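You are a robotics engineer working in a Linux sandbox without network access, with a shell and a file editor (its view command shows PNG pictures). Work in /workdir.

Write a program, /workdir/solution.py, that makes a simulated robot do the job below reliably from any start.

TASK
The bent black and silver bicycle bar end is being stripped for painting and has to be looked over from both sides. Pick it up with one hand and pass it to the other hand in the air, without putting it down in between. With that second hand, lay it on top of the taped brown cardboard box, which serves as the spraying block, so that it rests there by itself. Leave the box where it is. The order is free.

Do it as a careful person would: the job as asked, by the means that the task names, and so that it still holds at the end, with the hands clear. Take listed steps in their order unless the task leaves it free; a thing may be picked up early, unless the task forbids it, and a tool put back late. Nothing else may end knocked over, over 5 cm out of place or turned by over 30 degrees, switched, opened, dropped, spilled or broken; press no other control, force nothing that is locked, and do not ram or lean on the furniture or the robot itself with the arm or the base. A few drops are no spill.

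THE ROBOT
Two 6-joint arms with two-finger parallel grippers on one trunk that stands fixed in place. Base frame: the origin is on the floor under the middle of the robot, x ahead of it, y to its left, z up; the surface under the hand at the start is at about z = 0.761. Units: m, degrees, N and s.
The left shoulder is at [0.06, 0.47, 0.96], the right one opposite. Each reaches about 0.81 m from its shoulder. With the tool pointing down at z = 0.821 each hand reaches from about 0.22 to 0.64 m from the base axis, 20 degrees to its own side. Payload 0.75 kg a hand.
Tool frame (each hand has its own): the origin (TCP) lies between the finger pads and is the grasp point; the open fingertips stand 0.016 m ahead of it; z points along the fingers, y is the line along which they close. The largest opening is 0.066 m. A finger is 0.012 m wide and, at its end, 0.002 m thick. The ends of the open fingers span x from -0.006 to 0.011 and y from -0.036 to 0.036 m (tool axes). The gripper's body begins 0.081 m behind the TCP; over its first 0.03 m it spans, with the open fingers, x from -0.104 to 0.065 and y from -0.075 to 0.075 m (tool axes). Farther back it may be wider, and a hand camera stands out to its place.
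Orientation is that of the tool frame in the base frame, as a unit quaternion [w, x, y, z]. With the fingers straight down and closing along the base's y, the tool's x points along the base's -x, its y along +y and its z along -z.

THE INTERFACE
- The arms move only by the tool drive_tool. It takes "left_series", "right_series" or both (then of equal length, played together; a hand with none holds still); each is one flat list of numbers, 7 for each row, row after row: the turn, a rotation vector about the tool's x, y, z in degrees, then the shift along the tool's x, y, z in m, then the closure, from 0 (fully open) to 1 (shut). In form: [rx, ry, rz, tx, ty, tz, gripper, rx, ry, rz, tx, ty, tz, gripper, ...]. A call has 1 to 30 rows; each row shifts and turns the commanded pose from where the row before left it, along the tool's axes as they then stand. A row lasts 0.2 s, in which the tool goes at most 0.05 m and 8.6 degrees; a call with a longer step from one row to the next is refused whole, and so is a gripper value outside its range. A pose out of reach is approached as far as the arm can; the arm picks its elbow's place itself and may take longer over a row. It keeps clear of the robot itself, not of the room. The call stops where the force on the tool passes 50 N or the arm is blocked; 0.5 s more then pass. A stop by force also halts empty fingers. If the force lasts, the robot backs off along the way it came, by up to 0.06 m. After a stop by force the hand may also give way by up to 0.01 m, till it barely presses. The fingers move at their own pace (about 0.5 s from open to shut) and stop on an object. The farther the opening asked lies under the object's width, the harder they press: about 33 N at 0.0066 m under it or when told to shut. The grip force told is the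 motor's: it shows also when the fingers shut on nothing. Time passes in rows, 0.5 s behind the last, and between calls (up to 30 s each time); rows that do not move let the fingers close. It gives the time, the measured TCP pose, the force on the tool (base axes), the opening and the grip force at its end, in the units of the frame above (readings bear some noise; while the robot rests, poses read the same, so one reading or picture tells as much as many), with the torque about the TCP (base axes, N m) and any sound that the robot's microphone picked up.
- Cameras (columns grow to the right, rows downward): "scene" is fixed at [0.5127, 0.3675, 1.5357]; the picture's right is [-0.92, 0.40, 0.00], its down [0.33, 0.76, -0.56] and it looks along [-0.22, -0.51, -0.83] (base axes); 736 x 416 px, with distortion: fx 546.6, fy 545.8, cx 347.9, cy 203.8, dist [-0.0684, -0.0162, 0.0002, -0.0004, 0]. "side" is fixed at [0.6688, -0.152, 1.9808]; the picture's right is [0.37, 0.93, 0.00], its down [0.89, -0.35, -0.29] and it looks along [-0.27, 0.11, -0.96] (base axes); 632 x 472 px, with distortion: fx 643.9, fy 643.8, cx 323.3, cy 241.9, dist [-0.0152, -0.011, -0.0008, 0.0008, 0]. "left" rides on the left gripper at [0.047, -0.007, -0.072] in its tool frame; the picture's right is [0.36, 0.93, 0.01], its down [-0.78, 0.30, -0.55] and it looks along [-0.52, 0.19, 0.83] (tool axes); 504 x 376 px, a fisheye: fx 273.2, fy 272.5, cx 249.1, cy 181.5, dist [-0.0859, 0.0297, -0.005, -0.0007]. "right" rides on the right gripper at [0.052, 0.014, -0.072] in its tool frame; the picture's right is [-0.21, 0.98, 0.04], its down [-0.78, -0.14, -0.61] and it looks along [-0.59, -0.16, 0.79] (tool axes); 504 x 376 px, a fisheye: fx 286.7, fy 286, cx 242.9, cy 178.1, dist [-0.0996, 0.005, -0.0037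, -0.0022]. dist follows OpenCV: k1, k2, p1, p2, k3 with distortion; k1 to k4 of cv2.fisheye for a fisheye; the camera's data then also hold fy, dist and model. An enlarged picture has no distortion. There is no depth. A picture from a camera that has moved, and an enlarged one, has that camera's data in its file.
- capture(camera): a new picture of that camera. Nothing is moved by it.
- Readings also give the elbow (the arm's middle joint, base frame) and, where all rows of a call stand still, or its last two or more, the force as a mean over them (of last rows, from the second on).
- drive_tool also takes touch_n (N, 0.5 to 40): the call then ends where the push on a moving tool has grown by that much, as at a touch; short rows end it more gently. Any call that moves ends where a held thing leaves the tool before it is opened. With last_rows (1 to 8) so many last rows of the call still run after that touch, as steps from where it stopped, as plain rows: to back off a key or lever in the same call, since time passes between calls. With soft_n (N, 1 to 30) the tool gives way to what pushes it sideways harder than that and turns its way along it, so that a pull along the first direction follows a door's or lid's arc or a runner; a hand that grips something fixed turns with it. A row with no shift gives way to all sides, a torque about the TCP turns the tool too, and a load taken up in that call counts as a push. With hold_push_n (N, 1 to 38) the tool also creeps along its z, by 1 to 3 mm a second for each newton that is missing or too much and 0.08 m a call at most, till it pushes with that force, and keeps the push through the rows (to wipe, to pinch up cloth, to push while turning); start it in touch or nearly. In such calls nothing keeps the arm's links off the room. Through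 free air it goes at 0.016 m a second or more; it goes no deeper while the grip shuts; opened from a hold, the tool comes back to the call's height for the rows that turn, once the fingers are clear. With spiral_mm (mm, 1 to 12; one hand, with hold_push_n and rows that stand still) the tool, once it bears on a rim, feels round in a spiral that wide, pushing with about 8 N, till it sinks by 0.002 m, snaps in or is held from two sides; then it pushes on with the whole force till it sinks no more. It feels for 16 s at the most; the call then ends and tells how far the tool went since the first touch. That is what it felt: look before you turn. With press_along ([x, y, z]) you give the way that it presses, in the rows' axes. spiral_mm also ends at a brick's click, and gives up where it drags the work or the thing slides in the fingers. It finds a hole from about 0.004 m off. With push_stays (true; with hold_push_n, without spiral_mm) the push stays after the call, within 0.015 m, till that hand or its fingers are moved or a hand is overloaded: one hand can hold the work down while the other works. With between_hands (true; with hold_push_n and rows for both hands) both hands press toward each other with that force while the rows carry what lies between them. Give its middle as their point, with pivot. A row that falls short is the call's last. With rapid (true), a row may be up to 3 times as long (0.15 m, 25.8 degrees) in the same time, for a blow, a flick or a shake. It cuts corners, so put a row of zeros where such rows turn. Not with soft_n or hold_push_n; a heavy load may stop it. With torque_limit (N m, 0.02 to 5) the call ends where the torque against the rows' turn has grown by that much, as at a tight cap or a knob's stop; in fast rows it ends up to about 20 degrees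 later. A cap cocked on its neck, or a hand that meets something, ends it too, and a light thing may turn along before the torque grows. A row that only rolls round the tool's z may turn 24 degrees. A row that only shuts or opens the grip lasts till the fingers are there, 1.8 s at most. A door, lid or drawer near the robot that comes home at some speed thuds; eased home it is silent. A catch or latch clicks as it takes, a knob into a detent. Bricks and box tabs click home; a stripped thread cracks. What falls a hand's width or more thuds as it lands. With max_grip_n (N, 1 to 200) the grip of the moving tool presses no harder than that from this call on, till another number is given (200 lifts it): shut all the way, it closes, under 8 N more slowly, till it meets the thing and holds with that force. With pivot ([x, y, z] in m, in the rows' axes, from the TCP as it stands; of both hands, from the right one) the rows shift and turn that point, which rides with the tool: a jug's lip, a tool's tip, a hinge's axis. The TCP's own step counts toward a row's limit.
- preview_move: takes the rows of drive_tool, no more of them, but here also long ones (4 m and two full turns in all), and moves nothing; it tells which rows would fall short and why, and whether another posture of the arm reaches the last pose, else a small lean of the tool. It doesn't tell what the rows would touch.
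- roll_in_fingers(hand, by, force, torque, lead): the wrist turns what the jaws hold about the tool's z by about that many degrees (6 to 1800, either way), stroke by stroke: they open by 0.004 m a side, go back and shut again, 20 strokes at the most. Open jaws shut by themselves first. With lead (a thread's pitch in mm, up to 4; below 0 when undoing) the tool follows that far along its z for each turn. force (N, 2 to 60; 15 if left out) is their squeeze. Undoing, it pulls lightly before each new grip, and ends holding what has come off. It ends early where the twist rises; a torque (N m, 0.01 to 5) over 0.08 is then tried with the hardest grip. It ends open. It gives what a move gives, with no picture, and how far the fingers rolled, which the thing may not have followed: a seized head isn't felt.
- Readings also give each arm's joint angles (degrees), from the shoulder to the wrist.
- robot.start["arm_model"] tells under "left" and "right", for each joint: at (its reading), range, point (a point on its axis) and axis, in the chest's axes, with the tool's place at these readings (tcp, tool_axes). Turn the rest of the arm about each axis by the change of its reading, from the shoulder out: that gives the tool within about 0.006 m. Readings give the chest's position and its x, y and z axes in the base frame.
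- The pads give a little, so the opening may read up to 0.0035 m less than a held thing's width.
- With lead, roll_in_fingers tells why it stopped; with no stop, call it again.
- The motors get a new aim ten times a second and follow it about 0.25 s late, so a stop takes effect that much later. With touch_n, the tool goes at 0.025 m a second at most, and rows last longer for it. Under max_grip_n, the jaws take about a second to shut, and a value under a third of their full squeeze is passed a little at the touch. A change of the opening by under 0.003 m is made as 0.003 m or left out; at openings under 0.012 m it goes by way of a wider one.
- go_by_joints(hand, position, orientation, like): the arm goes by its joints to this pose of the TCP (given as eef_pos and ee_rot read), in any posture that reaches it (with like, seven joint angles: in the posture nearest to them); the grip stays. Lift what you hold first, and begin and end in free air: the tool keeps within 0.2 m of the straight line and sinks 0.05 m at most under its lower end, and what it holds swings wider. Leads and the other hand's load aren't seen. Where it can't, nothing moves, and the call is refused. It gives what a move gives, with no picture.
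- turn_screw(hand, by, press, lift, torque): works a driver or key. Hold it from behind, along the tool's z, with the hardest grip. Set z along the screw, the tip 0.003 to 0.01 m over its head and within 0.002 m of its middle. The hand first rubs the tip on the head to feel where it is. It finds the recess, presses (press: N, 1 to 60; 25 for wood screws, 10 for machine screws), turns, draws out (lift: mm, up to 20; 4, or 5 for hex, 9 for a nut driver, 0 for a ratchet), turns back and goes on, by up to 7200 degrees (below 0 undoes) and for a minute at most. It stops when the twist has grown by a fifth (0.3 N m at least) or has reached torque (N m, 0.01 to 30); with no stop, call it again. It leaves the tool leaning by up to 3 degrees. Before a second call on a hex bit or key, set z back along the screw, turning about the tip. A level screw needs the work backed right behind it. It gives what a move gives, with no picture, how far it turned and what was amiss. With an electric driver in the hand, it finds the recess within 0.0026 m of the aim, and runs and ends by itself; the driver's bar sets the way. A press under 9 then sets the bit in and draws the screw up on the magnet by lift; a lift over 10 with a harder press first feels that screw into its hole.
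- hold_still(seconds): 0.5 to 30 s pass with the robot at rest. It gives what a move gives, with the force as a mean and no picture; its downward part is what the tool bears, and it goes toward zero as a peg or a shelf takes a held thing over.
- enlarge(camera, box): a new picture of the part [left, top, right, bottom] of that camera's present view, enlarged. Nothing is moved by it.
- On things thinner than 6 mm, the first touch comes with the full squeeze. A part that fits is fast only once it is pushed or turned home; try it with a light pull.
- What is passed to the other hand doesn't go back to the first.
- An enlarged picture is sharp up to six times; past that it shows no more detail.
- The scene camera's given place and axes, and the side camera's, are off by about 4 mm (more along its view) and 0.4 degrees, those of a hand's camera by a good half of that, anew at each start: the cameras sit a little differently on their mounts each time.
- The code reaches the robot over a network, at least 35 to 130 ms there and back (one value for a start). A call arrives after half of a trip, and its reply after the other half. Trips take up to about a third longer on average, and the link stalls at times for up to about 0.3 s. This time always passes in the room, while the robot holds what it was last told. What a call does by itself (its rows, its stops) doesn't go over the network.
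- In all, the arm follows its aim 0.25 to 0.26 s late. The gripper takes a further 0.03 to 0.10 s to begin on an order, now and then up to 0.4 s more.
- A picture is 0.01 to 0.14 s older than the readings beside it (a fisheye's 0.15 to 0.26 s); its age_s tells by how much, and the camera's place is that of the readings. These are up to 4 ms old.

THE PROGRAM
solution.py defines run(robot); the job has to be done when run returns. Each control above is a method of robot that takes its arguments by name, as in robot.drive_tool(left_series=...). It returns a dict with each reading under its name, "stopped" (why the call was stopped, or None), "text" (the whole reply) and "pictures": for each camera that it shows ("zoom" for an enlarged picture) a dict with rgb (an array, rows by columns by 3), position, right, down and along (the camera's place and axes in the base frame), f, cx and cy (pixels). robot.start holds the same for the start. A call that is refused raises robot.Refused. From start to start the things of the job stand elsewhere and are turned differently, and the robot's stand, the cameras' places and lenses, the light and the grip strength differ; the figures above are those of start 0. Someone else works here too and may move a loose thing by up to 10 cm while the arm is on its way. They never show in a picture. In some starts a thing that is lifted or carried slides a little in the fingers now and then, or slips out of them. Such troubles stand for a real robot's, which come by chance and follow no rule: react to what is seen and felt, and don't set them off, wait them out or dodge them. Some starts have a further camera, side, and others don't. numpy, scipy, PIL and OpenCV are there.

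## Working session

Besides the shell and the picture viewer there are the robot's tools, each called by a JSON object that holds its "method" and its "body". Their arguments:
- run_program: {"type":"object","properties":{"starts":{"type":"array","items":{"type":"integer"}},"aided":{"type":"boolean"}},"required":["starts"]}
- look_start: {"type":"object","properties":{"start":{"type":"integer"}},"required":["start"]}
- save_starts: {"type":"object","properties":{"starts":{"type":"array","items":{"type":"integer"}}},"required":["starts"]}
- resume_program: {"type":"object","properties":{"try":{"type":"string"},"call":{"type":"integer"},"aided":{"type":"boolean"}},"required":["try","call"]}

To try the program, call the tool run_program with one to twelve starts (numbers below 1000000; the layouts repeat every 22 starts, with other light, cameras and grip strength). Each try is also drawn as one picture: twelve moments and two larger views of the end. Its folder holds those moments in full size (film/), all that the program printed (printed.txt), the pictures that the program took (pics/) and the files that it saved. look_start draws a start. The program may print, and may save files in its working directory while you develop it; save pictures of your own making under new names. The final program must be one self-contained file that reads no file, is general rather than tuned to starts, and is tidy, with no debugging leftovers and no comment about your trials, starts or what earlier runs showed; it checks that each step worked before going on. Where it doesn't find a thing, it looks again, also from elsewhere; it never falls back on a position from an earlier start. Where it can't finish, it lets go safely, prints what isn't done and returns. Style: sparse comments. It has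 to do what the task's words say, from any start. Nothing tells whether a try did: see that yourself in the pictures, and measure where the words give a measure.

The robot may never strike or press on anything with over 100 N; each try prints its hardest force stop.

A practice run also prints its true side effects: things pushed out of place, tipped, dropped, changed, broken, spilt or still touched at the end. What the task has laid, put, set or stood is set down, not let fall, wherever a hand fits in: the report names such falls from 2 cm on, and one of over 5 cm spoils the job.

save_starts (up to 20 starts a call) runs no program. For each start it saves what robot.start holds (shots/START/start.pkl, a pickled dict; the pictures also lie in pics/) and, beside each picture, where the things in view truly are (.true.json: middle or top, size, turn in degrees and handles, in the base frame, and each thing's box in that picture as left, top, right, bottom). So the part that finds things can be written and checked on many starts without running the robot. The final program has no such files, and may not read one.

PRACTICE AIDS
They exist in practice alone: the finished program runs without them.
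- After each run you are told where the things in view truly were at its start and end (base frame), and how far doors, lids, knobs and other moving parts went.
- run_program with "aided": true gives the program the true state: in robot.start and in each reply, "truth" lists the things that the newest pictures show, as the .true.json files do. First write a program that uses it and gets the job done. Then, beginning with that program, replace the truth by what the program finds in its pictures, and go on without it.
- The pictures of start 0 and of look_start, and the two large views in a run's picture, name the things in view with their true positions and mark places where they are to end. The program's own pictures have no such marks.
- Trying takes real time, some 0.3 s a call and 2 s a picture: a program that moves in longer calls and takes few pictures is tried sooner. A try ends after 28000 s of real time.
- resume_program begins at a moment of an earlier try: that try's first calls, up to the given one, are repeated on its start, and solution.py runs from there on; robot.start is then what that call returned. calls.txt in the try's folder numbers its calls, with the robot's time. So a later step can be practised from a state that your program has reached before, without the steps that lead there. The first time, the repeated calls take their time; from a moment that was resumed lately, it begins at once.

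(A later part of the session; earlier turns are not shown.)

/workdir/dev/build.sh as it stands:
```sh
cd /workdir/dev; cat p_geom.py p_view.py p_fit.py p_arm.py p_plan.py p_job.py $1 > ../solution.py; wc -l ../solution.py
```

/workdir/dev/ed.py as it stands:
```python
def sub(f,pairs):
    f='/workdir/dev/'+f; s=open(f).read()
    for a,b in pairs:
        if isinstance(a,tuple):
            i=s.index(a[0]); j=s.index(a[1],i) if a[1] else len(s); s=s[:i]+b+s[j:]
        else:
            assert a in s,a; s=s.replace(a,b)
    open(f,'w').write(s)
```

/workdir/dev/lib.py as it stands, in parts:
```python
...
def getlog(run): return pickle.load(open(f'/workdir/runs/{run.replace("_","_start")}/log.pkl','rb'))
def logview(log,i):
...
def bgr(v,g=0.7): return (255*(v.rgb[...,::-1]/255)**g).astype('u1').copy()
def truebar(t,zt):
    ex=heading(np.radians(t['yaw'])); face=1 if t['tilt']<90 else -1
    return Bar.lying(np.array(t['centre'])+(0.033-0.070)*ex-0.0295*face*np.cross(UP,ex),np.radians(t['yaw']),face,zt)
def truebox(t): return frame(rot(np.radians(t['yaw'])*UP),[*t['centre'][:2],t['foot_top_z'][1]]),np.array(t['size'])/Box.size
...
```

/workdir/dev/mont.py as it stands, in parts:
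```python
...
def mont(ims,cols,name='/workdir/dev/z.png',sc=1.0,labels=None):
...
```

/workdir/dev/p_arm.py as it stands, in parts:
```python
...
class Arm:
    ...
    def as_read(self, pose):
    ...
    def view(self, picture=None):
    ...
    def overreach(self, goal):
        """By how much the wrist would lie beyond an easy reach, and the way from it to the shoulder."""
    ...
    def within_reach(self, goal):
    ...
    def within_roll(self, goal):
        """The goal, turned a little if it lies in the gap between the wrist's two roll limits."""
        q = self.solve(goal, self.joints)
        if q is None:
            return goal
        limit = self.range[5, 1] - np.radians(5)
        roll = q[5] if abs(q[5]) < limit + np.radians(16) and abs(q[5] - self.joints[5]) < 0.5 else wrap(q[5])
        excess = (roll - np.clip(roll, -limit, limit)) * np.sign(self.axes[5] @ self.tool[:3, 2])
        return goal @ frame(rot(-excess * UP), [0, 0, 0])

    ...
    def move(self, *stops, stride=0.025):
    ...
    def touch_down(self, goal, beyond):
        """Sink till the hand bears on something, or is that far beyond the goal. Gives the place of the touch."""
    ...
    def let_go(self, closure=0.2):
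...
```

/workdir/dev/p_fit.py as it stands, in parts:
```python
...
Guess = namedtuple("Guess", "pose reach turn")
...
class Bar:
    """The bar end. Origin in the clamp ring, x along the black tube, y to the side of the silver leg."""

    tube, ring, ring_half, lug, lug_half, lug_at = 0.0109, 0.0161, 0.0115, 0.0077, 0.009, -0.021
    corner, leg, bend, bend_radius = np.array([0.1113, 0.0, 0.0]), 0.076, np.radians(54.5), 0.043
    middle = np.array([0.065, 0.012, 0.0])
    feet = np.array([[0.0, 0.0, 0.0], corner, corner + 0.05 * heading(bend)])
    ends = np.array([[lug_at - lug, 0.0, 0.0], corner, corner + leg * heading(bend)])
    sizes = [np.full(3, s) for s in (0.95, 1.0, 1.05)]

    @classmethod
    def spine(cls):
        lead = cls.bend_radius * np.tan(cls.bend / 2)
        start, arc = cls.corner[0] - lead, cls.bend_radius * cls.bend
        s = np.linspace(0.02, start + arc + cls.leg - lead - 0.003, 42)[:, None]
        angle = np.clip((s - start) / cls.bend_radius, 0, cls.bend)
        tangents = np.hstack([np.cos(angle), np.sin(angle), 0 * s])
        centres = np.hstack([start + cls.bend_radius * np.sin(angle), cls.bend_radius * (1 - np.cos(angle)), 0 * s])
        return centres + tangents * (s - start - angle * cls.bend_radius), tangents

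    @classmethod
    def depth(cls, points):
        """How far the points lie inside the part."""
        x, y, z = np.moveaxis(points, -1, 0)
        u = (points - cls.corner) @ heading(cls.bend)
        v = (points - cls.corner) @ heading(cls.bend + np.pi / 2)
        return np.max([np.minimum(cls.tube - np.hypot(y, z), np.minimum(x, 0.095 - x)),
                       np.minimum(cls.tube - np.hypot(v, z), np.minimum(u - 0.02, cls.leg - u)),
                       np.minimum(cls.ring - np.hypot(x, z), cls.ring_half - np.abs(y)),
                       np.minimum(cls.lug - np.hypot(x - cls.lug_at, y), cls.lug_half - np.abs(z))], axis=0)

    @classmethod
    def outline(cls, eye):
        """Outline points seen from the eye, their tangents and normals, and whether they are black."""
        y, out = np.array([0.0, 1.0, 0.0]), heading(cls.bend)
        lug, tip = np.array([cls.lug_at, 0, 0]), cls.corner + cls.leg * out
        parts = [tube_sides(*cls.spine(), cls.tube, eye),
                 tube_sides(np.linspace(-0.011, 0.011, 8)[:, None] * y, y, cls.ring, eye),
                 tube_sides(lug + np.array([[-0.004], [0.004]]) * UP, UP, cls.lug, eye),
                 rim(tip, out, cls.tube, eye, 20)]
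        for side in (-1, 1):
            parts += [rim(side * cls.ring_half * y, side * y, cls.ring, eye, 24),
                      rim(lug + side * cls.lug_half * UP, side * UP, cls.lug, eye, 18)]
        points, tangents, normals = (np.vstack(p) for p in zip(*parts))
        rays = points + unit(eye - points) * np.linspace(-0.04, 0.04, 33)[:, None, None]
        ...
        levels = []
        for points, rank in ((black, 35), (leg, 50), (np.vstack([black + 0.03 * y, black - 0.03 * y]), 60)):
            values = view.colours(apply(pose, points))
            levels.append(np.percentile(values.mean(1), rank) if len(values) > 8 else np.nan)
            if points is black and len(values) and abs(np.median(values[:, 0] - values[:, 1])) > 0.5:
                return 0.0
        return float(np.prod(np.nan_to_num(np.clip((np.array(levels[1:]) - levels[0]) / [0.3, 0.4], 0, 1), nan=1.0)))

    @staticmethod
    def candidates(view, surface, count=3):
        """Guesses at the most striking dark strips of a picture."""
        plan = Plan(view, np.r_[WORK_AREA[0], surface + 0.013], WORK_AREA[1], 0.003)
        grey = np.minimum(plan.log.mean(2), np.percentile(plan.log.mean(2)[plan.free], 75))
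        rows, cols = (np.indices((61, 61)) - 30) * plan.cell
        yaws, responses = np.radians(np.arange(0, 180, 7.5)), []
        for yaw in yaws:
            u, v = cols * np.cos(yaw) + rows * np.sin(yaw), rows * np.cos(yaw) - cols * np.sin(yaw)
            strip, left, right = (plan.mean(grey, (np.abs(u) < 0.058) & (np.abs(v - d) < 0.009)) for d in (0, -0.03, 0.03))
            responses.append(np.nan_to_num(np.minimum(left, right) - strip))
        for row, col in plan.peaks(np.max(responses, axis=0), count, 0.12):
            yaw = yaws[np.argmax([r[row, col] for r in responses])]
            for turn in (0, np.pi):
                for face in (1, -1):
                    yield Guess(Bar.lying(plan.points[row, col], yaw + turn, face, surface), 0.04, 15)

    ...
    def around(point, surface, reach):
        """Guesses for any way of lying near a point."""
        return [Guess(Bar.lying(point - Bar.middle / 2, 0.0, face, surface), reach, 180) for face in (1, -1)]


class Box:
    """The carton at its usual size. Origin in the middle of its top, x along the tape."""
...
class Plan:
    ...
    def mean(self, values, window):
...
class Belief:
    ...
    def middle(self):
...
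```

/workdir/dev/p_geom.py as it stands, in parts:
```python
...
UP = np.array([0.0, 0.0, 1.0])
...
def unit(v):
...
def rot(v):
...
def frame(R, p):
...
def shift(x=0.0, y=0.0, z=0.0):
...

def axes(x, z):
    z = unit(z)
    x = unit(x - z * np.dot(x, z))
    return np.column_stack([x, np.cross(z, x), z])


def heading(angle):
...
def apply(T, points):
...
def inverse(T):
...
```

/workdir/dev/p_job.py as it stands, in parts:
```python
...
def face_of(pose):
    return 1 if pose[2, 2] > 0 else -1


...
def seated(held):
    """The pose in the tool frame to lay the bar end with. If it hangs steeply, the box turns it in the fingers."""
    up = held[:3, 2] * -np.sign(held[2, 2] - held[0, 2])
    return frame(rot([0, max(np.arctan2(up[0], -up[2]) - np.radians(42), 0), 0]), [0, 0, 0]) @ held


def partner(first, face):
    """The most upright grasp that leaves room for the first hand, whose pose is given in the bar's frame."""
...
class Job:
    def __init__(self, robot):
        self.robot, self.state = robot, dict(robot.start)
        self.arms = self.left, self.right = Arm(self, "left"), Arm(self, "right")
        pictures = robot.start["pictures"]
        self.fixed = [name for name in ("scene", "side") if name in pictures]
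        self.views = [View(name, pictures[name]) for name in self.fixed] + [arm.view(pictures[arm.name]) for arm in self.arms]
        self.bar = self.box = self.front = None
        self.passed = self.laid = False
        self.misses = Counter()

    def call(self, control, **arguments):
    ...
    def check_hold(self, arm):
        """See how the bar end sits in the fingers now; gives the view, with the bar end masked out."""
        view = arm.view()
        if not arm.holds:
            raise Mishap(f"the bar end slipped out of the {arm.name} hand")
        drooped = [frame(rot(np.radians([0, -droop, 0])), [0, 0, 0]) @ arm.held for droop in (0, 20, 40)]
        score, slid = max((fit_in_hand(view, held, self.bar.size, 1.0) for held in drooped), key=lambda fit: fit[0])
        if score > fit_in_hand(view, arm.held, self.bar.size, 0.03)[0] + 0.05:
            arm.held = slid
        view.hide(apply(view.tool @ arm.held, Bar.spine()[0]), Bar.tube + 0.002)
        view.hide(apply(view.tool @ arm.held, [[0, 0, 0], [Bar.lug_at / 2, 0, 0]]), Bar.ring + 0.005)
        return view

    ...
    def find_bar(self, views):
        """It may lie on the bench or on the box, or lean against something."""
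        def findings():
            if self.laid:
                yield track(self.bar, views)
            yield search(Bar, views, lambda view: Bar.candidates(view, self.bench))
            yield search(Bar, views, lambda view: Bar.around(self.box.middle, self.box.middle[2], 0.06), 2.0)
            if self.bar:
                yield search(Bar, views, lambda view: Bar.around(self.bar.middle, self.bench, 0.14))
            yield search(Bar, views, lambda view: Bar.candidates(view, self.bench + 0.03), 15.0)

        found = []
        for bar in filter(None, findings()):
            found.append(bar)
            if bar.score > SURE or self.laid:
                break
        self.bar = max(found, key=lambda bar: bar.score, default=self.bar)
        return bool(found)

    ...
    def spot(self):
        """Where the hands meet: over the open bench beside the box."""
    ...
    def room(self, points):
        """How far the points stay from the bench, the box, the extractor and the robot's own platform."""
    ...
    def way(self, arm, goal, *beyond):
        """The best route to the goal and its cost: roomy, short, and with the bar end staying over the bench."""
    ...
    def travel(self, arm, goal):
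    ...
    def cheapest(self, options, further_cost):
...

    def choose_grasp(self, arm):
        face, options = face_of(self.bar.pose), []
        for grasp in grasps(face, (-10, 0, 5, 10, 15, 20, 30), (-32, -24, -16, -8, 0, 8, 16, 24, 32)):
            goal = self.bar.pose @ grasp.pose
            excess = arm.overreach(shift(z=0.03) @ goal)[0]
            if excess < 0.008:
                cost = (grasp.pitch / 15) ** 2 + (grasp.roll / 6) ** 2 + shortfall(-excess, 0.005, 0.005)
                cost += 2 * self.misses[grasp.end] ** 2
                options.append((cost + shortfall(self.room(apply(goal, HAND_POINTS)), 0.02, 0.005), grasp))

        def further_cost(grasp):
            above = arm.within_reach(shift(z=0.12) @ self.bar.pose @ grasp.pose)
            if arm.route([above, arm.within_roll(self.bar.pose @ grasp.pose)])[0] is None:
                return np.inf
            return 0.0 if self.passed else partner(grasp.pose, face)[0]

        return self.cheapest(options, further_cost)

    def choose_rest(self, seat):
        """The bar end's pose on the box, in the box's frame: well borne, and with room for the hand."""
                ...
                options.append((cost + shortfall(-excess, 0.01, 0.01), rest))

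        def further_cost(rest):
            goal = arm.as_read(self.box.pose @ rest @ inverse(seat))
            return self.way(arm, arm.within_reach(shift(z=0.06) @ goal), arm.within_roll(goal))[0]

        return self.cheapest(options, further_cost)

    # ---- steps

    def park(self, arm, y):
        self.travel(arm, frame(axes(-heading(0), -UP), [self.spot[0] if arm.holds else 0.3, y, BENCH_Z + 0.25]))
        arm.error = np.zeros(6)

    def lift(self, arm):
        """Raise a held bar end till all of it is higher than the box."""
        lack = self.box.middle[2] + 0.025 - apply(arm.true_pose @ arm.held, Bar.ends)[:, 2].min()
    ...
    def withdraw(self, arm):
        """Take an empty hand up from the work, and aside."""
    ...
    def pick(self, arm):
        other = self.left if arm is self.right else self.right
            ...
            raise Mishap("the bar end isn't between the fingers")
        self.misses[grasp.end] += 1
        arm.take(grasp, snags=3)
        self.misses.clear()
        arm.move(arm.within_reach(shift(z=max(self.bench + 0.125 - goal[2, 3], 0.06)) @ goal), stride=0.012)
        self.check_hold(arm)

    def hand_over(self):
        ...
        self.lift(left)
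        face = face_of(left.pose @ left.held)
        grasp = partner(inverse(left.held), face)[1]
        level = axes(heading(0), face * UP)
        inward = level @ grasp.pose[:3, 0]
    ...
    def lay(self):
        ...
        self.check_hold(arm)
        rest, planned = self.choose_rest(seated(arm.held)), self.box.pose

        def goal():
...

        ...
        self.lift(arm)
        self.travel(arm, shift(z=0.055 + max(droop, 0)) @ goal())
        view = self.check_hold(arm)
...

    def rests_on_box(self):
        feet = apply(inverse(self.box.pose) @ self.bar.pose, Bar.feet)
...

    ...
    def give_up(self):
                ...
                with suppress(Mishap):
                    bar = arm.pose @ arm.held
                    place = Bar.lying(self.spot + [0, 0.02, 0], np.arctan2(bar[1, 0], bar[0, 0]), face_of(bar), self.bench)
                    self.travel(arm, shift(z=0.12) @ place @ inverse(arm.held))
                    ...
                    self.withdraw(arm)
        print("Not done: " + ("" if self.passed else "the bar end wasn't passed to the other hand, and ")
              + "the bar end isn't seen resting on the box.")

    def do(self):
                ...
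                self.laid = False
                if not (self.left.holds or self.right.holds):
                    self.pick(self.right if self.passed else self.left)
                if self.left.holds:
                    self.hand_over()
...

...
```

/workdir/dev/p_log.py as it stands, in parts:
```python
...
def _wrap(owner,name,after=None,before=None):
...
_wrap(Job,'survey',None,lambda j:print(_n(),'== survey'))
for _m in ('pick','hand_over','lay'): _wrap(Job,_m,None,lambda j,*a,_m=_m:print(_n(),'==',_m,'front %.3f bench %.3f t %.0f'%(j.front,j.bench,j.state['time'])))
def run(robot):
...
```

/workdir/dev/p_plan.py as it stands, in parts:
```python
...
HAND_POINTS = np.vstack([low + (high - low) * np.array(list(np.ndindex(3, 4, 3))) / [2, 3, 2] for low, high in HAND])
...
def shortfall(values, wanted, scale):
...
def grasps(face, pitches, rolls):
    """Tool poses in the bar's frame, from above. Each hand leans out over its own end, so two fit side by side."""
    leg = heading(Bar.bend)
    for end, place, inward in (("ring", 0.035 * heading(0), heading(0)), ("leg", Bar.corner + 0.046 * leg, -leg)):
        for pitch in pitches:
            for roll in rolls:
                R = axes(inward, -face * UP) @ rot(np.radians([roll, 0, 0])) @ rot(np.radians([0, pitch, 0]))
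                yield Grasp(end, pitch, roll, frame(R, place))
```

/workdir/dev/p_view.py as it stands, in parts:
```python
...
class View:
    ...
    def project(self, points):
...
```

{"method": "run_program", "body": {"starts": [16,17,18,20,21,34], "aided": true}}

```text
start 16: the program ran to its end; ended at 112 s after 79 calls; force stops 0; side effects: none; picture: runs/013_start16/film.png
truly, at the start (base frame, m): left bar end middle [0.535, 0.276, 0.78], turned -3.0 degrees; sanding disc carton middle [0.476, -0.079, 0.802], turned -162.0 degrees; pinch bolt middle [0.444, 0.253, 0.786], turned -3.0 degrees; polishing mop middle [0.484, 0.397, 0.789], turned -130.0 degrees; hex key middle [0.457, 0.533, 0.768], turned -123.0 degrees; hand brush middle [0.478, -0.249, 0.804], turned 7.0 degrees; filter door middle [0.678, -0.126, 0.967], turned to 0.0 degrees (shut 0.0, open 110.0); extractor switch middle [0.676, -0.245, 1.055], turned to -0.0 degrees (shut 0.0, open 50.0)
truly, at the end (base frame, m): left bar end middle [0.486, -0.084, 0.852], turned -142.0 degrees; sanding disc carton middle [0.475, -0.08, 0.802], turned -162.0 degrees; hand brush middle [0.478, -0.249, 0.804], turned 7.0 degrees; polishing mop middle [0.484, 0.397, 0.789], turned -130.0 degrees; alloy bar middle [0.442, -0.473, 0.77], turned -86.0 degrees; steel plate middle [0.531, -0.433, 0.768], turned -78.0 degrees; hex key middle [0.457, 0.533, 0.768], turned -123.0 degrees; extractor switch middle [0.676, -0.245, 1.055], turned to -0.0 degrees (shut 0.0, open 50.0); pinch bolt middle [0.54, -0.007, 0.858], turned -142.0 degrees; filter door middle [0.678, -0.126, 0.967], turned to 0.0 degrees (shut 0.0, open 110.0); bar of polishing compound middle [0.436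, 0.657, 0.778], turned -29.0 degrees; filter cartridge middle [0.738, -0.127, 0.948], turned -83.0 degrees; lab beaker middle [0.476, -0.673, 0.813], turned -53.0 degrees
truly, parts that move: filter door turns from 0 (shut) to 110 (open) degrees: 0 at the start, 0 to 0 on the way, 0 at the end; extractor switch turns from 0 (shut) to 50 (open) degrees: -0 at the start, -0 to -0 on the way, -0 at the end; table crank turns from 0 (shut) to 8000 (open) degrees: -0 at the start, -0 to -0 on the way, -0 at the end; table vice screw turns from -634 (shut) to 2336 (open) degrees: 0 at the start, 0 to 0 on the way, 0 at the end; drill table slides from 0 (shut) to 200 (open) mm: -0 at the start, -0 to -0 on the way, -0 at the end; table vice jaw slides from -7 (shut) to 26 (open) mm: 0 at the start, 0 to 0 on the way, 0 at the end; dust drawer slides from 0 (shut) to 90 (open) mm: 0 at the start, 0 to 0 on the way, 0 at the end
Done:

start 17: the program ran to its end; ended at 96 s after 72 calls; force stops 0; side effects: none; picture: runs/013_start17/film.png
truly, at the start (base frame, m): left bar end middle [0.449, 0.138, 0.783], turned 160.0 degrees; sanding disc carton middle [0.457, -0.23, 0.804], turned -69.0 degrees; pinch bolt middle [0.543, 0.134, 0.789], turned 160.0 degrees; hex key middle [0.617, 0.263, 0.771], turned -35.0 degrees; polishing mop middle [0.69, 0.148, 0.791], turned -59.0 degrees; bar of polishing compound middle [0.578, 0.4, 0.781], turned -40.0 degrees
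truly, at the end (base frame, m): left bar end middle [0.472, -0.229, 0.855], turned -110.0 degrees; sanding disc carton middle [0.453, -0.231, 0.804], turned -70.0 degrees; hand brush middle [0.498, -0.396, 0.807], turned 6.0 degrees; pinch bolt middle [0.477, -0.135, 0.861], turned -110.0 degrees; filter door middle [0.7, -0.276, 0.97], turned to 0.0 degrees (shut 0.0, open 110.0); extractor switch middle [0.696, -0.395, 1.057], turned to -0.0 degrees (shut 0.0, open 50.0); dust drawer middle [0.74, -0.28, 0.84], slid to 0.0 (shut 0.0, open 0.09); bar of polishing compound middle [0.578, 0.4, 0.781], turned -40.0 degrees; hex key middle [0.617, 0.263, 0.771], turned -35.0 degrees; alloy bar middle [0.468, -0.637, 0.772], turned -99.0 degrees; steel plate middle [0.61, -0.601, 0.771], turned -101.0 degrees; sanding block middle [0.601, 0.526, 0.783], turned -24.0 degrees; drill plug middle [0.789, -0.577, 0.883], turned -84.0 degrees; polishing mop middle [0.69, 0.148, 0.791], turned -59.0 degrees
truly, parts that move: extractor switch turns from 0 (shut) to 50 (open) degrees: -0 at the start, -0 to -0 on the way, -0 at the end; filter door turns from 0 (shut) to 110 (open) degrees: 0 at the start, 0 to 0 on the way, 0 at the end; table vice screw turns from -634 (shut) to 2336 (open) degrees: 0 at the start, 0 to 0 on the way, 0 at the end; table crank turns from 0 (shut) to 8000 (open) degrees: -0 at the start, -0 to -0 on the way, -0 at the end; drill table slides from 0 (shut) to 200 (open) mm: -0 at the start, -0 to -0 on the way, -0 at the end; dust drawer slides from 0 (shut) to 90 (open) mm: 0 at the start, 0 to 0 on the way, 0 at the end
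Done:

start 18: the program ran to its end; ended at 288 s after 88 calls; force stops 0; side effects: left bar end tipped; picture: runs/013_start18/film.png
truly, at the start (base frame, m): left bar end middle [0.486, 0.14, 0.784], turned 103.0 degrees; sanding disc carton middle [0.581, -0.195, 0.806], turned -44.0 degrees; pinch bolt middle [0.534, 0.059, 0.791], turned 103.0 degrees; hand brush middle [0.5, -0.428, 0.809], turned 5.0 degrees; filter door middle [0.704, -0.312, 0.971], turned to 0.0 degrees (shut 0.0, open 110.0)
truly, at the end (base frame, m): left bar end middle [0.505, 0.171, 0.809], turned 131.0 degrees; sanding disc carton middle [0.581, -0.195, 0.806], turned -44.0 degrees; hand brush middle [0.5, -0.428, 0.809], turned 5.0 degrees; hex key middle [0.561, 0.321, 0.772], turned -123.0 degrees; bar of polishing compound middle [0.569, 0.443, 0.782], turned -123.0 degrees; polishing mop middle [0.609, 0.19, 0.793], turned -60.0 degrees; pinch bolt middle [0.567, 0.105, 0.782], turned 131.0 degrees; filter door middle [0.704, -0.312, 0.971], turned to 0.0 degrees (shut 0.0, open 110.0); extractor switch middle [0.698, -0.432, 1.059], turned to -0.0 degrees (shut 0.0, open 50.0); alloy bar middle [0.454, -0.66, 0.774], turned -68.0 degrees; sanding block middle [0.623, 0.558, 0.785], turned -55.0 degrees
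truly, parts that move: filter door turns from 0 (shut) to 110 (open) degrees: 0 at the start, 0 to 0 on the way, 0 at the end; extractor switch turns from 0 (shut) to 50 (open) degrees: -0 at the start, -0 to -0 on the way, -0 at the end; table vice screw turns from -634 (shut) to 2336 (open) degrees: 0 at the start, 0 to 0 on the way, 0 at the end
Setback: the bar end slipped out of the left hand
Setback: the bar end isn't where it was
Setback: the bar end isn't where it was
Setback: the bar end isn't where it was
Setback: the bar end isn't where it was
Setback: the bar end isn't where it was
Not done: the bar end wasn't passed to the other hand, and the bar end isn't seen resting

start 20: the program ran to its end; ended at 103 s after 79 calls; force stops 0; side effects: none; picture: runs/013_start20/film.png
truly, at the start (base frame, m): left bar end middle [0.387, 0.152, 0.774], turned 123.0 degrees; sanding disc carton middle [0.392, -0.158, 0.795], turned 130.0 degrees; pinch bolt middle [0.459, 0.091, 0.78], turned 123.0 degrees; polishing mop middle [0.615, 0.145, 0.782], turned -39.0 degrees; hex key middle [0.594, 0.27, 0.762], turned -31.0 degrees; bar of polishing compound middle [0.547, 0.41, 0.772], turned -134.0 degrees; filter door middle [0.622, -0.408, 0.961], turned to 0.0 degrees (shut 0.0, open 110.0); hand brush middle [0.403, -0.491, 0.798], turned -4.0 degrees
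truly, at the end (base frame, m): left bar end middle [0.406, -0.151, 0.845], turned -90.0 degrees; sanding disc carton middle [0.392, -0.158, 0.795], turned 130.0 degrees; pinch bolt middle [0.377, -0.061, 0.852], turned -90.0 degrees; hand brush middle [0.403, -0.491, 0.798], turned -4.0 degrees; filter door middle [0.622, -0.408, 0.961], turned to 0.0 degrees (shut 0.0, open 110.0); bar of polishing compound middle [0.547, 0.41, 0.772], turned -134.0 degrees; hex key middle [0.594, 0.27, 0.762], turned -31.0 degrees; filter cartridge middle [0.681, -0.419, 0.941], turned -94.0 degrees; dust drawer middle [0.66, -0.418, 0.831], slid to 0.0 (shut 0.0, open 0.09); polishing mop middle [0.615, 0.145, 0.782], turned -39.0 degrees; sanding block middle [0.619, 0.53, 0.774], turned -35.0 degrees
truly, parts that move: filter door turns from 0 (shut) to 110 (open) degrees: 0 at the start, 0 to 0 on the way, 0 at the end; dust drawer slides from 0 (shut) to 90 (open) mm: 0 at the start, 0 to 0 on the way, 0 at the end; table vice screw turns from -634 (shut) to 2336 (open) degrees: 0 at the start, 0 to 0 on the way, 0 at the end; table crank turns from 0 (shut) to 8000 (open) degrees: -0 at the start, -0 to -0 on the way, -0 at the end
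Done:

start 21: the program ran to its end; ended at 113 s after 77 calls; force stops 0; side effects: none; picture: runs/013_start21/film.png
truly, at the start (base frame, m): left bar end middle [0.348, 0.084, 0.778], turned 131.0 degrees; sanding disc carton middle [0.417, -0.156, 0.797], turned -129.0 degrees; polishing mop middle [0.557, 0.176, 0.786], turned -74.0 degrees; hex key middle [0.515, 0.281, 0.766], turned -46.0 degrees; filter door middle [0.663, -0.315, 0.965], turned to 0.0 degrees (shut 0.0, open 110.0); hand brush middle [0.462, -0.435, 0.802], turned 6.0 degrees; extractor switch middle [0.66, -0.434, 1.052], turned to -0.0 degrees (shut 0.0, open 50.0)
truly, at the end (base frame, m): left bar end middle [0.423, -0.158, 0.846], turned -119.0 degrees; sanding disc carton middle [0.415, -0.157, 0.797], turned -129.0 degrees; hand brush middle [0.462, -0.435, 0.802], turned 6.0 degrees; pinch bolt middle [0.442, -0.065, 0.852], turned -119.0 degrees; hex key middle [0.515, 0.281, 0.766], turned -46.0 degrees; bar of polishing compound middle [0.511, 0.456, 0.776], turned -120.0 degrees; filter door middle [0.663, -0.315, 0.965], turned to 0.0 degrees (shut 0.0, open 110.0); polishing mop middle [0.557, 0.176, 0.786], turned -74.0 degrees; extractor switch middle [0.66, -0.434, 1.052], turned to -0.0 degrees (shut 0.0, open 50.0); filter cartridge middle [0.723, -0.316, 0.945], turned -84.0 degrees; dust drawer middle [0.703, -0.318, 0.835], slid to 0.0 (shut 0.0, open 0.09); steel plate middle [0.506, -0.608, 0.766], turned -100.0 degrees; sanding block middle [0.565, 0.585, 0.778], turned 26.0 degrees
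truly, parts that move: filter door turns from 0 (shut) to 110 (open) degrees: 0 at the start, 0 to 0 on the way, 0 at the end; extractor switch turns from 0 (shut) to 50 (open) degrees: -0 at the start, -0 to -0 on the way, -0 at the end; dust drawer slides from 0 (shut) to 90 (open) mm: 0 at the start, 0 to 0 on the way, 0 at the end; table crank turns from 0 (shut) to 8000 (open) degrees: -0 at the start, -0 to -0 on the way, -0 at the end
Done:

start 34: the program ran to its end; ended at 115 s after 71 calls; force stops 0; side effects: none; picture: runs/013_start34/film.png
truly, at the start (base frame, m): left bar end middle [0.493, 0.022, 0.777], turned -32.0 degrees; sanding disc carton middle [0.502, -0.21, 0.799], turned 135.0 degrees; pinch bolt middle [0.401, 0.046, 0.783], turned -32.0 degrees; filter door middle [0.641, -0.337, 0.964], turned to 0.0 degrees (shut 0.0, open 110.0); hand brush middle [0.435, -0.448, 0.801], turned 3.0 degrees; extractor switch middle [0.633, -0.456, 1.052], turned to -0.0 degrees (shut 0.0, open 50.0); dust drawer middle [0.681, -0.342, 0.835], slid to 0.0 (shut 0.0, open 0.09); hex key middle [0.447, 0.313, 0.765], turned -75.0 degrees; polishing mop middle [0.581, 0.175, 0.786], turned -31.0 degrees; thin alloy rod middle [0.805, -0.219, 1.209], turned -87.0 degrees; steel plate middle [0.521, -0.652, 0.765], turned -62.0 degrees; table crank middle [0.793, -0.1, 0.817], turned to -0.0 degrees (shut 0.0, open 8000.0); alloy bar middle [0.394, -0.671, 0.767], turned -133.0 degrees
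truly, at the end (base frame, m): left bar end middle [0.491, -0.211, 0.85], turned 86.0 degrees; sanding disc carton middle [0.502, -0.211, 0.799], turned 136.0 degrees; pinch bolt middle [0.513, -0.303, 0.856], turned 86.0 degrees; hex key middle [0.447, 0.313, 0.765], turned -75.0 degrees; hand brush middle [0.435, -0.448, 0.801], turned 3.0 degrees; filter door middle [0.641, -0.337, 0.964], turned to 0.0 degrees (shut 0.0, open 110.0); bar of polishing compound middle [0.463, 0.477, 0.775], turned -133.0 degrees; polishing mop middle [0.581, 0.175, 0.786], turned -31.0 degrees; dust drawer middle [0.681, -0.342, 0.835], slid to 0.0 (shut 0.0, open 0.09); sanding block middle [0.507, 0.601, 0.778], turned -14.0 degrees; alloy bar middle [0.394, -0.671, 0.767], turned -133.0 degrees
truly, parts that move: filter door turns from 0 (shut) to 110 (open) degrees: 0 at the start, 0 to 0 on the way, 0 at the end; extractor switch turns from 0 (shut) to 50 (open) degrees: -0 at the start, -0 to -0 on the way, -0 at the end; dust drawer slides from 0 (shut) to 90 (open) mm: 0 at the start, 0 to 0 on the way, 0 at the end; table crank turns from 0 (shut) to 8000 (open) degrees: -0 at the start, -0 to -0 on the way, -0 at the end; table vice screw turns from -634 (shut) to 2336 (open) degrees: 0 at the start, 0 to 0 on the way, 0 at the end; drill table slides from 0 (shut) to 200 (open) mm: -0 at the start, -0 to -0 on the way, -0 at the end
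Done:
```

```bash
cd /workdir/dev && python ev.py 013 | cut -c1-170; sed -n 9,24p ../runs/013_start18/out.txt | sed -E 's/lk.*\|[^[]*//' | cut -c1-140; python calls.py 013_start18 19 23; grep -h hold ../runs/013_start{21,34}/out.txt | cut -c1-130; python - <<'E'
from lib import *
log=getlog('013_18'); I=[i for i,(n,k,r) in enumerate(log) if n=='capture' and 19<i<34]
ims=[]
for i in I:
    v=logview(log,i); t=[t for t in log[i][2]['truth'] if t['name']=='left bar end']
    if t:
        c=v.project(np.array([t[0]['centre']]))[0]; h=150 if v.tool is not None else 70
        ims.append(cv2.warpAffine(bgr(v),np.array([[160/h,0,160-160/h*c[0]],[0,160/h,160-160/h*c[1]]]),(320,320),flags=cv2.INTER_CUBIC))
mont(ims,5)
E
```

```text
013_start16 side feet [12. 39. 14.] com 45.0 boxmoved 1 F 30 took ('ring',5,0).0204 ('leg',30,-12).0211 touch [(T,9.),(T,3.)] fail 0 sb 0 []
013_start17 side feet [15. 26. 17.] com 48.0 boxmoved 4 F 31 took ('ring',5,0).0199 ('leg',25,-18).0207 touch [(T,6.),(T,11.)] fail 0 sb 0 []
013_start18 side feet [-167. -277. -303.] com -230.0 boxmoved 0 F 21 took ('leg',0,0).023 touch [(T,7.)] fail 5 sb 6 []
013_start20 side feet [14. 18. 18.] com 46.0 boxmoved 0 F 25 took ('ring',5,0).0203 ('leg',25,-12).0211 touch [(T,10.),(T,8.)] fail 0 sb 0 []
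013_start21 side feet [12. 37. 17.] com 41.0 boxmoved 2 F 23 took ('ring',5,0).0208 ('leg',25,-12).0211 touch [(T,7.),(T,5.)] fail 0 sb 0 []
013_start34 side feet [14. 14. 12.] com 57.0 boxmoved 1 F 31 took ('ring',10,0).0206 ('leg',30,-12).018 touch [(T,13.),(T,11.)] fail 0 sb 0 []
16 touch True off [ 0. -1.  7.] left [0.463 0.205 0.786] F [4.9, -1.3, 5.8] gap 0.056 t 31.0
18  fit Bar left ok 0.83 [0.478 0.139 0.782] yaw 95 tilt 3 T [0.486, 0.14, 0.784] 103.0 4
19 took ('leg', 0, 0) left [0.464 0.206 0.786] F [10.9, -6.7, 6.4] gap 0.023 t 34.0
Setback: the bar end slipped out of the left hand
25 == survey
31  fit Box scene ok 0.84 [ 0.577 -0.201  0.835] yaw -44 tilt 1 T [0.581, -0.195, 0.806] -44.0 0
31  fit Box side ok 0.81 [ 0.579 -0.198  0.836] yaw -44 tilt 1 T [0.581, -0.195, 0.806] -44.0 0
31  fit Box left unseen
31  fit Box right ok 0.90 [ 0.579 -0.199  0.835] yaw -44 tilt 1 T [0.581, -0.195, 0.806] -44.0 0
31 search Bar () None T [0.505, 0.171, 0.809] 131.0 90
31 search Bar (2.0,) None T [0.505, 0.171, 0.809] 131.0 90
31 search Bar () None T [0.505, 0.171, 0.809] 131.0 90
31 search Bar (15.0,) None T [0.505, 0.171, 0.809] 131.0 90
39  fit Box scene ok 0.83 [ 0.578 -0.201  0.835] yaw -44 tilt 1 T [0.581, -0.195, 0.806] -44.0 0
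39  fit Box side ok 0.81 [ 0.579 -0.198  0.836] yaw -44 tilt 1 T [0.581, -0.195, 0.806] -44.0 0
39  fit Box left unseen
19 l 3 dt 1.9 cmd [0. 0. 0.] got [ 0.3  1.  -0.2] [0.4635, 0.2061, 0.786] F [10.9, -6.7, 6.4] 0.023 30.9  
20 l 9 dt 2.3 cmd [  1.9  -0.2 102.1] got [-4.2 -0.7 83.4] [0.4593, 0.2054, 0.8694] F [-2.0, -0.3, -8.5] 0.0211 0.2  
23 l 3 dt 1.6 cmd [0. 0. 0.] got [ 0.7 -0.3  0.9] [0.4601, 0.2054, 0.8713] F [4.4, -3.8, -6.1] 0.0527 0.1  
28  hold left [0.86, 0.85, 0.83, 0.0] pitch 5 [0.348 0.093 0.867] yaw 130 tilt 3 T [0.344, 0.093, 0.867] 131.0 2
31  hold left [0.89, 0.88, 0.58, 0.88] pitch 5 [0.438 0.029 0.868] yaw -125 tilt 2 T [0.432, 0.031, 0.868] -125.0 4
48  hold right [0.87, 0.87, 0.82, 0.86] pitch 25 [0.437 0.027 0.872] yaw -128 tilt 5 T [0.433, 0.032, 0.868] -125.0 3
51  hold right [0.92, 0.9, 0.75, 0.88] pitch 25 [ 0.424 -0.161  0.891] yaw -118 tilt 3 T [0.42, -0.156, 0.888] -115.0 5
57  hold right [0.92, 0.9, 0.8, 0.88] pitch 25 [ 0.426 -0.161  0.881] yaw -120 tilt 5 T [0.426, -0.158, 0.877] -120.0 6
22  hold left [0.72, 0.71, 0.54, 0.0] pitch 5 [0.484 0.017 0.852] yaw -35 tilt 4 T [0.489, 0.024, 0.855] -32.0 5
27  hold left [0.88, 0.87, 0.85, 0.77] pitch 7 [ 0.433 -0.004  0.876] yaw -127 tilt 3 T [0.433, 0.001, 0.88] -124.0 7
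43  hold right [0.88, 0.87, 0.0, 0.0] pitch 30 [0.433 0.001 0.869] yaw -123 tilt 8 T [0.433, 0.001, 0.879] -124.0 8
47  hold right [0.86, 0.85, 0.0, 0.86] pitch 30 [ 0.494 -0.215  0.901] yaw 85 tilt 3 T [0.49, -0.221, 0.903] 83.0 5
52  hold right [0.7, 0.7, 0.0, 0.71] pitch 30 [ 0.493 -0.206  0.876] yaw 85 tilt 3 T [0.492, -0.212, 0.879] 84.0 6
```

View /workdir/dev/z.png

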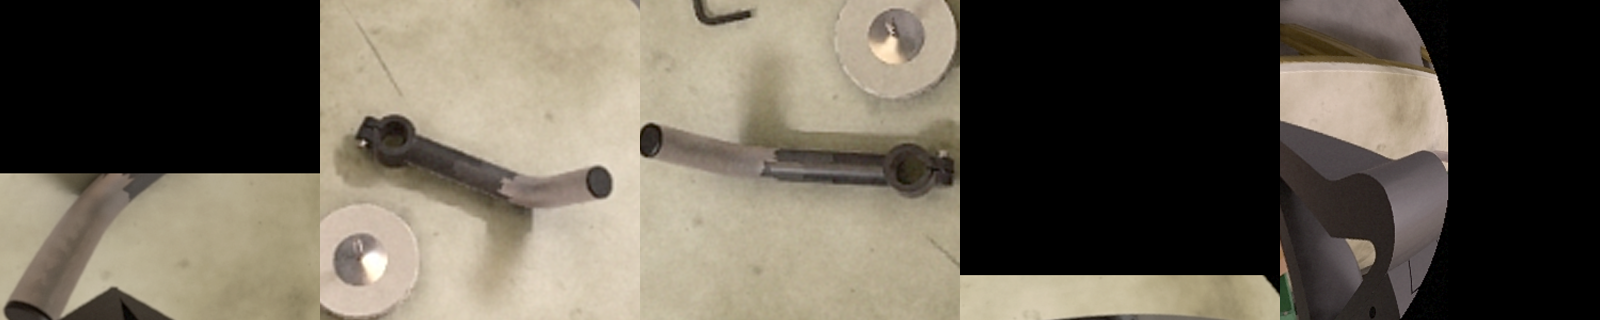

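```bash
cd /workdir/dev && python - <<'E'
from ed import sub
sub('p_fit.py',[
(('''    @classmethod
    def lying(''','''    @staticmethod
    def candidates(view, surface, count=3)'''),'''    @classmethod
    def lying(cls, point, yaw, face, surface, at=0.065):
        """Its pose at rest, with a place along the black tube over the point.
        The face is 1 or -1 for the side that is up, or 0 if it stands with the leg up."""
        if face:
            R, height = axes(heading(yaw), face * UP) @ rot(face * np.radians([2.2, 2.9, 0.0])), cls.ring
        else:
            R, height = axes(heading(yaw), heading(yaw - np.pi / 2)), cls.ring_half
        return frame(R, np.r_[point[:2], surface + height] - at * heading(yaw))

    @classmethod
    def likeness(cls, view, pose):
        """From 0 to 1: is the tube dark and grey, and are the leg and the surroundings lighter?"""
        def strips(start, run, offsets):
            across = unit(np.cross(run, apply(inverse(pose), view.camera[:3, 3]) - start))
            return view.colours(apply(pose, np.vstack([np.linspace(start, start + run, 12) + d * across for d in offsets])))

        black = strips(-0.01 * heading(0), 0.09 * heading(0), (-0.007, -0.003, 0.003, 0.007))
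        beside = strips(-0.01 * heading(0), 0.09 * heading(0), (-0.035, -0.025, 0.025, 0.035))
        leg = strips(cls.corner + 0.02 * heading(cls.bend), 0.045 * heading(cls.bend), (-0.005, 0, 0.005))
        if len(black) and abs(np.median(black[:, 0] - black[:, 1])) > 0.5:
            return 0.0
        dark, *light = (np.percentile(colours.mean(1), rank) if len(colours) > 8 else np.nan
                        for colours, rank in ((black, 35), (leg, 50), (beside, 60)))
        return float(np.prod(np.nan_to_num(np.clip((np.array(light) - dark) / [0.3, 0.4], 0, 1), nan=1.0)))

'''),
('''                for face in (1, -1):
                    yield Guess(Bar.lying(plan.points[row, col], yaw + turn, face, surface), 0.04, 15)''','''                for face in (1, -1, 0):
                    yield Guess(Bar.lying(plan.points[row, col], yaw + turn, face, surface, 0.033), 0.04, 15)'''),
('''Bar.lying(point - Bar.middle / 2, 0.0, face, surface), reach, 180) for face in (1, -1)]''','''Bar.lying(point, 0.0, face, surface), reach, 180) for face in (1, -1, 0)]'''),
])
sub('p_plan.py',[('''    leg = heading(Bar.bend)
''','''    leg, down = heading(Bar.bend), -face * UP if face else -heading(np.pi / 2)
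'''),('axes(inward, -face * UP)','axes(inward, down)')])
sub('p_job.py',[
('''    return 1 if pose[2, 2] > 0 else -1''','''    return 0 if pose[2, 1] > 0.9 else int(np.sign(pose[2, 2]))'''),
('''        self.bar = self.box = self.front = None
''','''        self.bar = self.box = self.front = self.home = None
        self.face = self.proper_face = None  # the side that was up when it was last picked, and at first
'''),
('''        self.misses = Counter()
''','''        self.tried = Counter()
'''),
('self.misses[grasp.end] += 1','self.tried[grasp.end] += 1'),
('        self.misses.clear()\n','        self.tried[grasp.end], self.face = 0, face_of(self.bar.pose)\n'),
('''        return bool(found)''','''        if found and self.home is None:
            self.home, self.proper_face = self.bar.middle, face_of(self.bar.pose) or 1
        return bool(found)'''),
(('''    def choose_grasp(self''','''    # ---- steps'''),'''    def can_grasp(self, arm, grasp):
        goal = self.bar.pose @ grasp.pose
        if arm.overreach(shift(z=0.03) @ goal)[0] > 0.008:
            return False
        return self.way(arm, arm.within_reach(shift(z=0.12) @ goal), arm.within_roll(goal))[1] is not None

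    def choose_grasp(self, arm):
        face, options = face_of(self.bar.pose), []
        if face == -self.proper_face:
            # It has fallen on its other side. Only a slanting hold of the leg lets the hand stand it up again.
            _, grasp = grasps(face, [30], [0])
            self.tried["turn"] += 1
            free = self.room(apply(self.bar.pose @ grasp.pose, HAND_POINTS))[:, 1:].min() > 0.015
            if free and self.tried["turn"] <= 3 and self.can_grasp(arm, grasp):
                return grasp
            self.proper_face = face
        for grasp in grasps(face, (-20, -10, 0, 5, 10, 15, 20, 30), (-32, -24, -16, -8, 0, 8, 16, 24, 32)):
            goal = self.bar.pose @ grasp.pose
            pitch, roll = np.degrees(np.arcsin(goal[2, :2]))
            cost = (pitch / 15) ** 2 + (roll / 6) ** 2 + 4 * (grasp.end == "leg") + 3 * self.tried[grasp.end] ** 2
            cost += shortfall(-arm.overreach(shift(z=0.03) @ goal)[0], 0.005, 0.005)
            options.append((cost + shortfall(self.room(apply(goal, HAND_POINTS)), 0.02, 0.005), grasp))

        def further_cost(grasp):
            if not self.can_grasp(arm, grasp):
                return np.inf
            return partner(grasp.pose, face)[0] if face and not self.passed else 0.0

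        return self.cheapest(options, further_cost)

    def choose_place(self, arm, held, places):
        """The best of some poses of the bar end, each given with a cost, by the hand's room and way."""
        options = []
        for cost, pose in places:
            excess = arm.overreach(shift(z=0.03) @ pose @ inverse(held))[0]
            if excess < 0.008:
                cost += shortfall(self.room(apply(pose @ inverse(held), HAND_POINTS)), 0.03, 0.01)
                cost += shortfall(self.front - apply(pose, Bar.ends)[:, 0], -0.01, 0.02)
                options.append((cost + shortfall(-excess, 0.01, 0.01), pose))

        def further_cost(pose):
            goal = arm.as_read(pose @ inverse(held))
            return self.way(arm, arm.within_reach(self.over(goal, pose)), arm.within_roll(goal))[0]

        return self.cheapest(options, further_cost)

    def places_on_box(self):
        """Poses in the middle of the box's top; the nearer its edges the bar end bears, the more they cost."""
        for yaw in np.radians(np.arange(0, 360, 10)):
            rest = Bar.lying(np.zeros(3), yaw, self.face, 0.0)
            feet = apply(rest, Bar.feet)[:, :2]
            margin = ((Box.size * self.box.size)[:2] - np.ptp(feet, axis=0)).min() / 2
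            if margin > -0.005:
                yield shortfall(margin, 0.016, 0.005), self.box.pose @ shift(*-(feet.min(0) + feet.max(0)) / 2) @ rest

    def places_on_bench(self, face, lean):
        """Poses on the open bench, near where the bar end lay at first."""
        for yaw in np.radians(np.arange(0, 360, 15)):
            pose = Bar.lying([self.spot[0], self.home[1]], yaw, face, self.bench) @ turn(x=lean)
            yield shortfall(self.room(apply(pose, Bar.ends))[:, 1], 0.06, 0.01), pose

    def over(self, goal, bar):
        """The hand's goal, raised so that a bar end that lay there would clear the box."""
        return shift(z=max(self.box.middle[2] + 0.06 - bar[2, 3], 0.055)) @ goal

'''),
('''        arm.move(arm.within_reach(shift(z=max(self.bench + 0.125 - goal[2, 3], 0.06)) @ goal), stride=0.012)''','''        arm.move(arm.within_reach(self.over(goal, self.bar.pose)), stride=0.012)'''),
('''        face = face_of(left.pose @ left.held)
''',''),
('partner(inverse(left.held), face)','partner(inverse(left.held), self.face)'),
('level = axes(heading(0), face * UP)','level = axes(heading(0), self.face * UP)'),
('''        rest, planned = self.choose_rest(seated(arm.held)), self.box.pose
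''','''        planned = self.box.pose
        rest = inverse(planned) @ self.choose_place(arm, seated(arm.held), self.places_on_box())
'''),
('''self.travel(arm, shift(z=0.055 + max(droop, 0)) @ goal())''','''self.travel(arm, shift(z=max(droop, 0)) @ self.over(goal(), planned @ rest))'''),
('''    def rests_on_box(self):''','''    def set_down(self, arm, face, lean=0):
        self.lift(arm)
        place = self.choose_place(arm, arm.held, self.places_on_bench(face, lean))
        goal = arm.as_read(place @ inverse(arm.held))
        self.travel(arm, self.over(goal, place))
        arm.touch_down(arm.within_roll(goal), 0.025)
        self.bar.pose = place
        arm.let_go(0.35)
        arm.move(arm.aim @ shift(z=-0.04), stride=0.007)
        self.withdraw(arm)

    def turn_back(self, arm):
        """A quarter turn toward its proper side: stand it up, or if it stood, set it down leaning that way."""
        self.set_down(arm, 0, self.proper_face * (4 if self.face else -40))

    def rests_on_box(self):'''),
(('''                    bar = arm.pose @ arm.held
''','''        print("Not done'''),'''                    self.set_down(arm, self.face)
'''),
('''                if not (self.left.holds or self.right.holds):
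                    self.pick(self.right if self.passed else self.left)
                if self.left.holds:''','''                arm = self.right if self.passed else self.left
                if not arm.holds:
                    self.pick(arm)
                if self.face != self.proper_face:
                    self.turn_back(arm)
                    continue
                if not self.passed:'''),
('''frame(rot(np.radians([0, -droop, 0])), [0, 0, 0]) @ arm.held''','turn(y=-droop) @ arm.held'),
('''frame(rot([0, max(np.arctan2(up[0], -up[2]) - np.radians(42), 0), 0]), [0, 0, 0]) @ held''','turn(y=max(np.degrees(np.arctan2(up[0], -up[2])) - 42, 0)) @ held'),
])
sub('p_geom.py',[('''def axes(x, z):''','''def tilt(x=0.0, y=0.0, z=0.0):
    return frame(rot(np.radians([x, y, z])), np.zeros(3))


def axes(x, z):''')])
sub('p_job.py',[('turn(y=','tilt(y='),('turn(x=','tilt(x=')])
sub('p_arm.py',[('goal @ frame(rot(-excess * UP), [0, 0, 0])','goal @ tilt(z=-np.degrees(excess))')])
sub('lib.py',[("np.radians(t['yaw']),face,zt)","np.radians(t['yaw']),face,zt,0.033)")])
sub('p_log.py',[("('pick','hand_over','lay')","('pick','hand_over','lay','set_down')")])
open('p_flip.py','w').write('''
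def _fb(r,j,v):
    if r and not hasattr(j,'_f'): j._f=1; j.proper_face=-1
_wrap(Job,'find_bar',_fb)
''')
E
sh build.sh "p_log.py p_flip.py"; cd ..; python -c "import solution"; python -m pyflakes solution.py 2>&1 | head
```

```text
1311 ../solution.py
python3.13: No module named pyflakes
```

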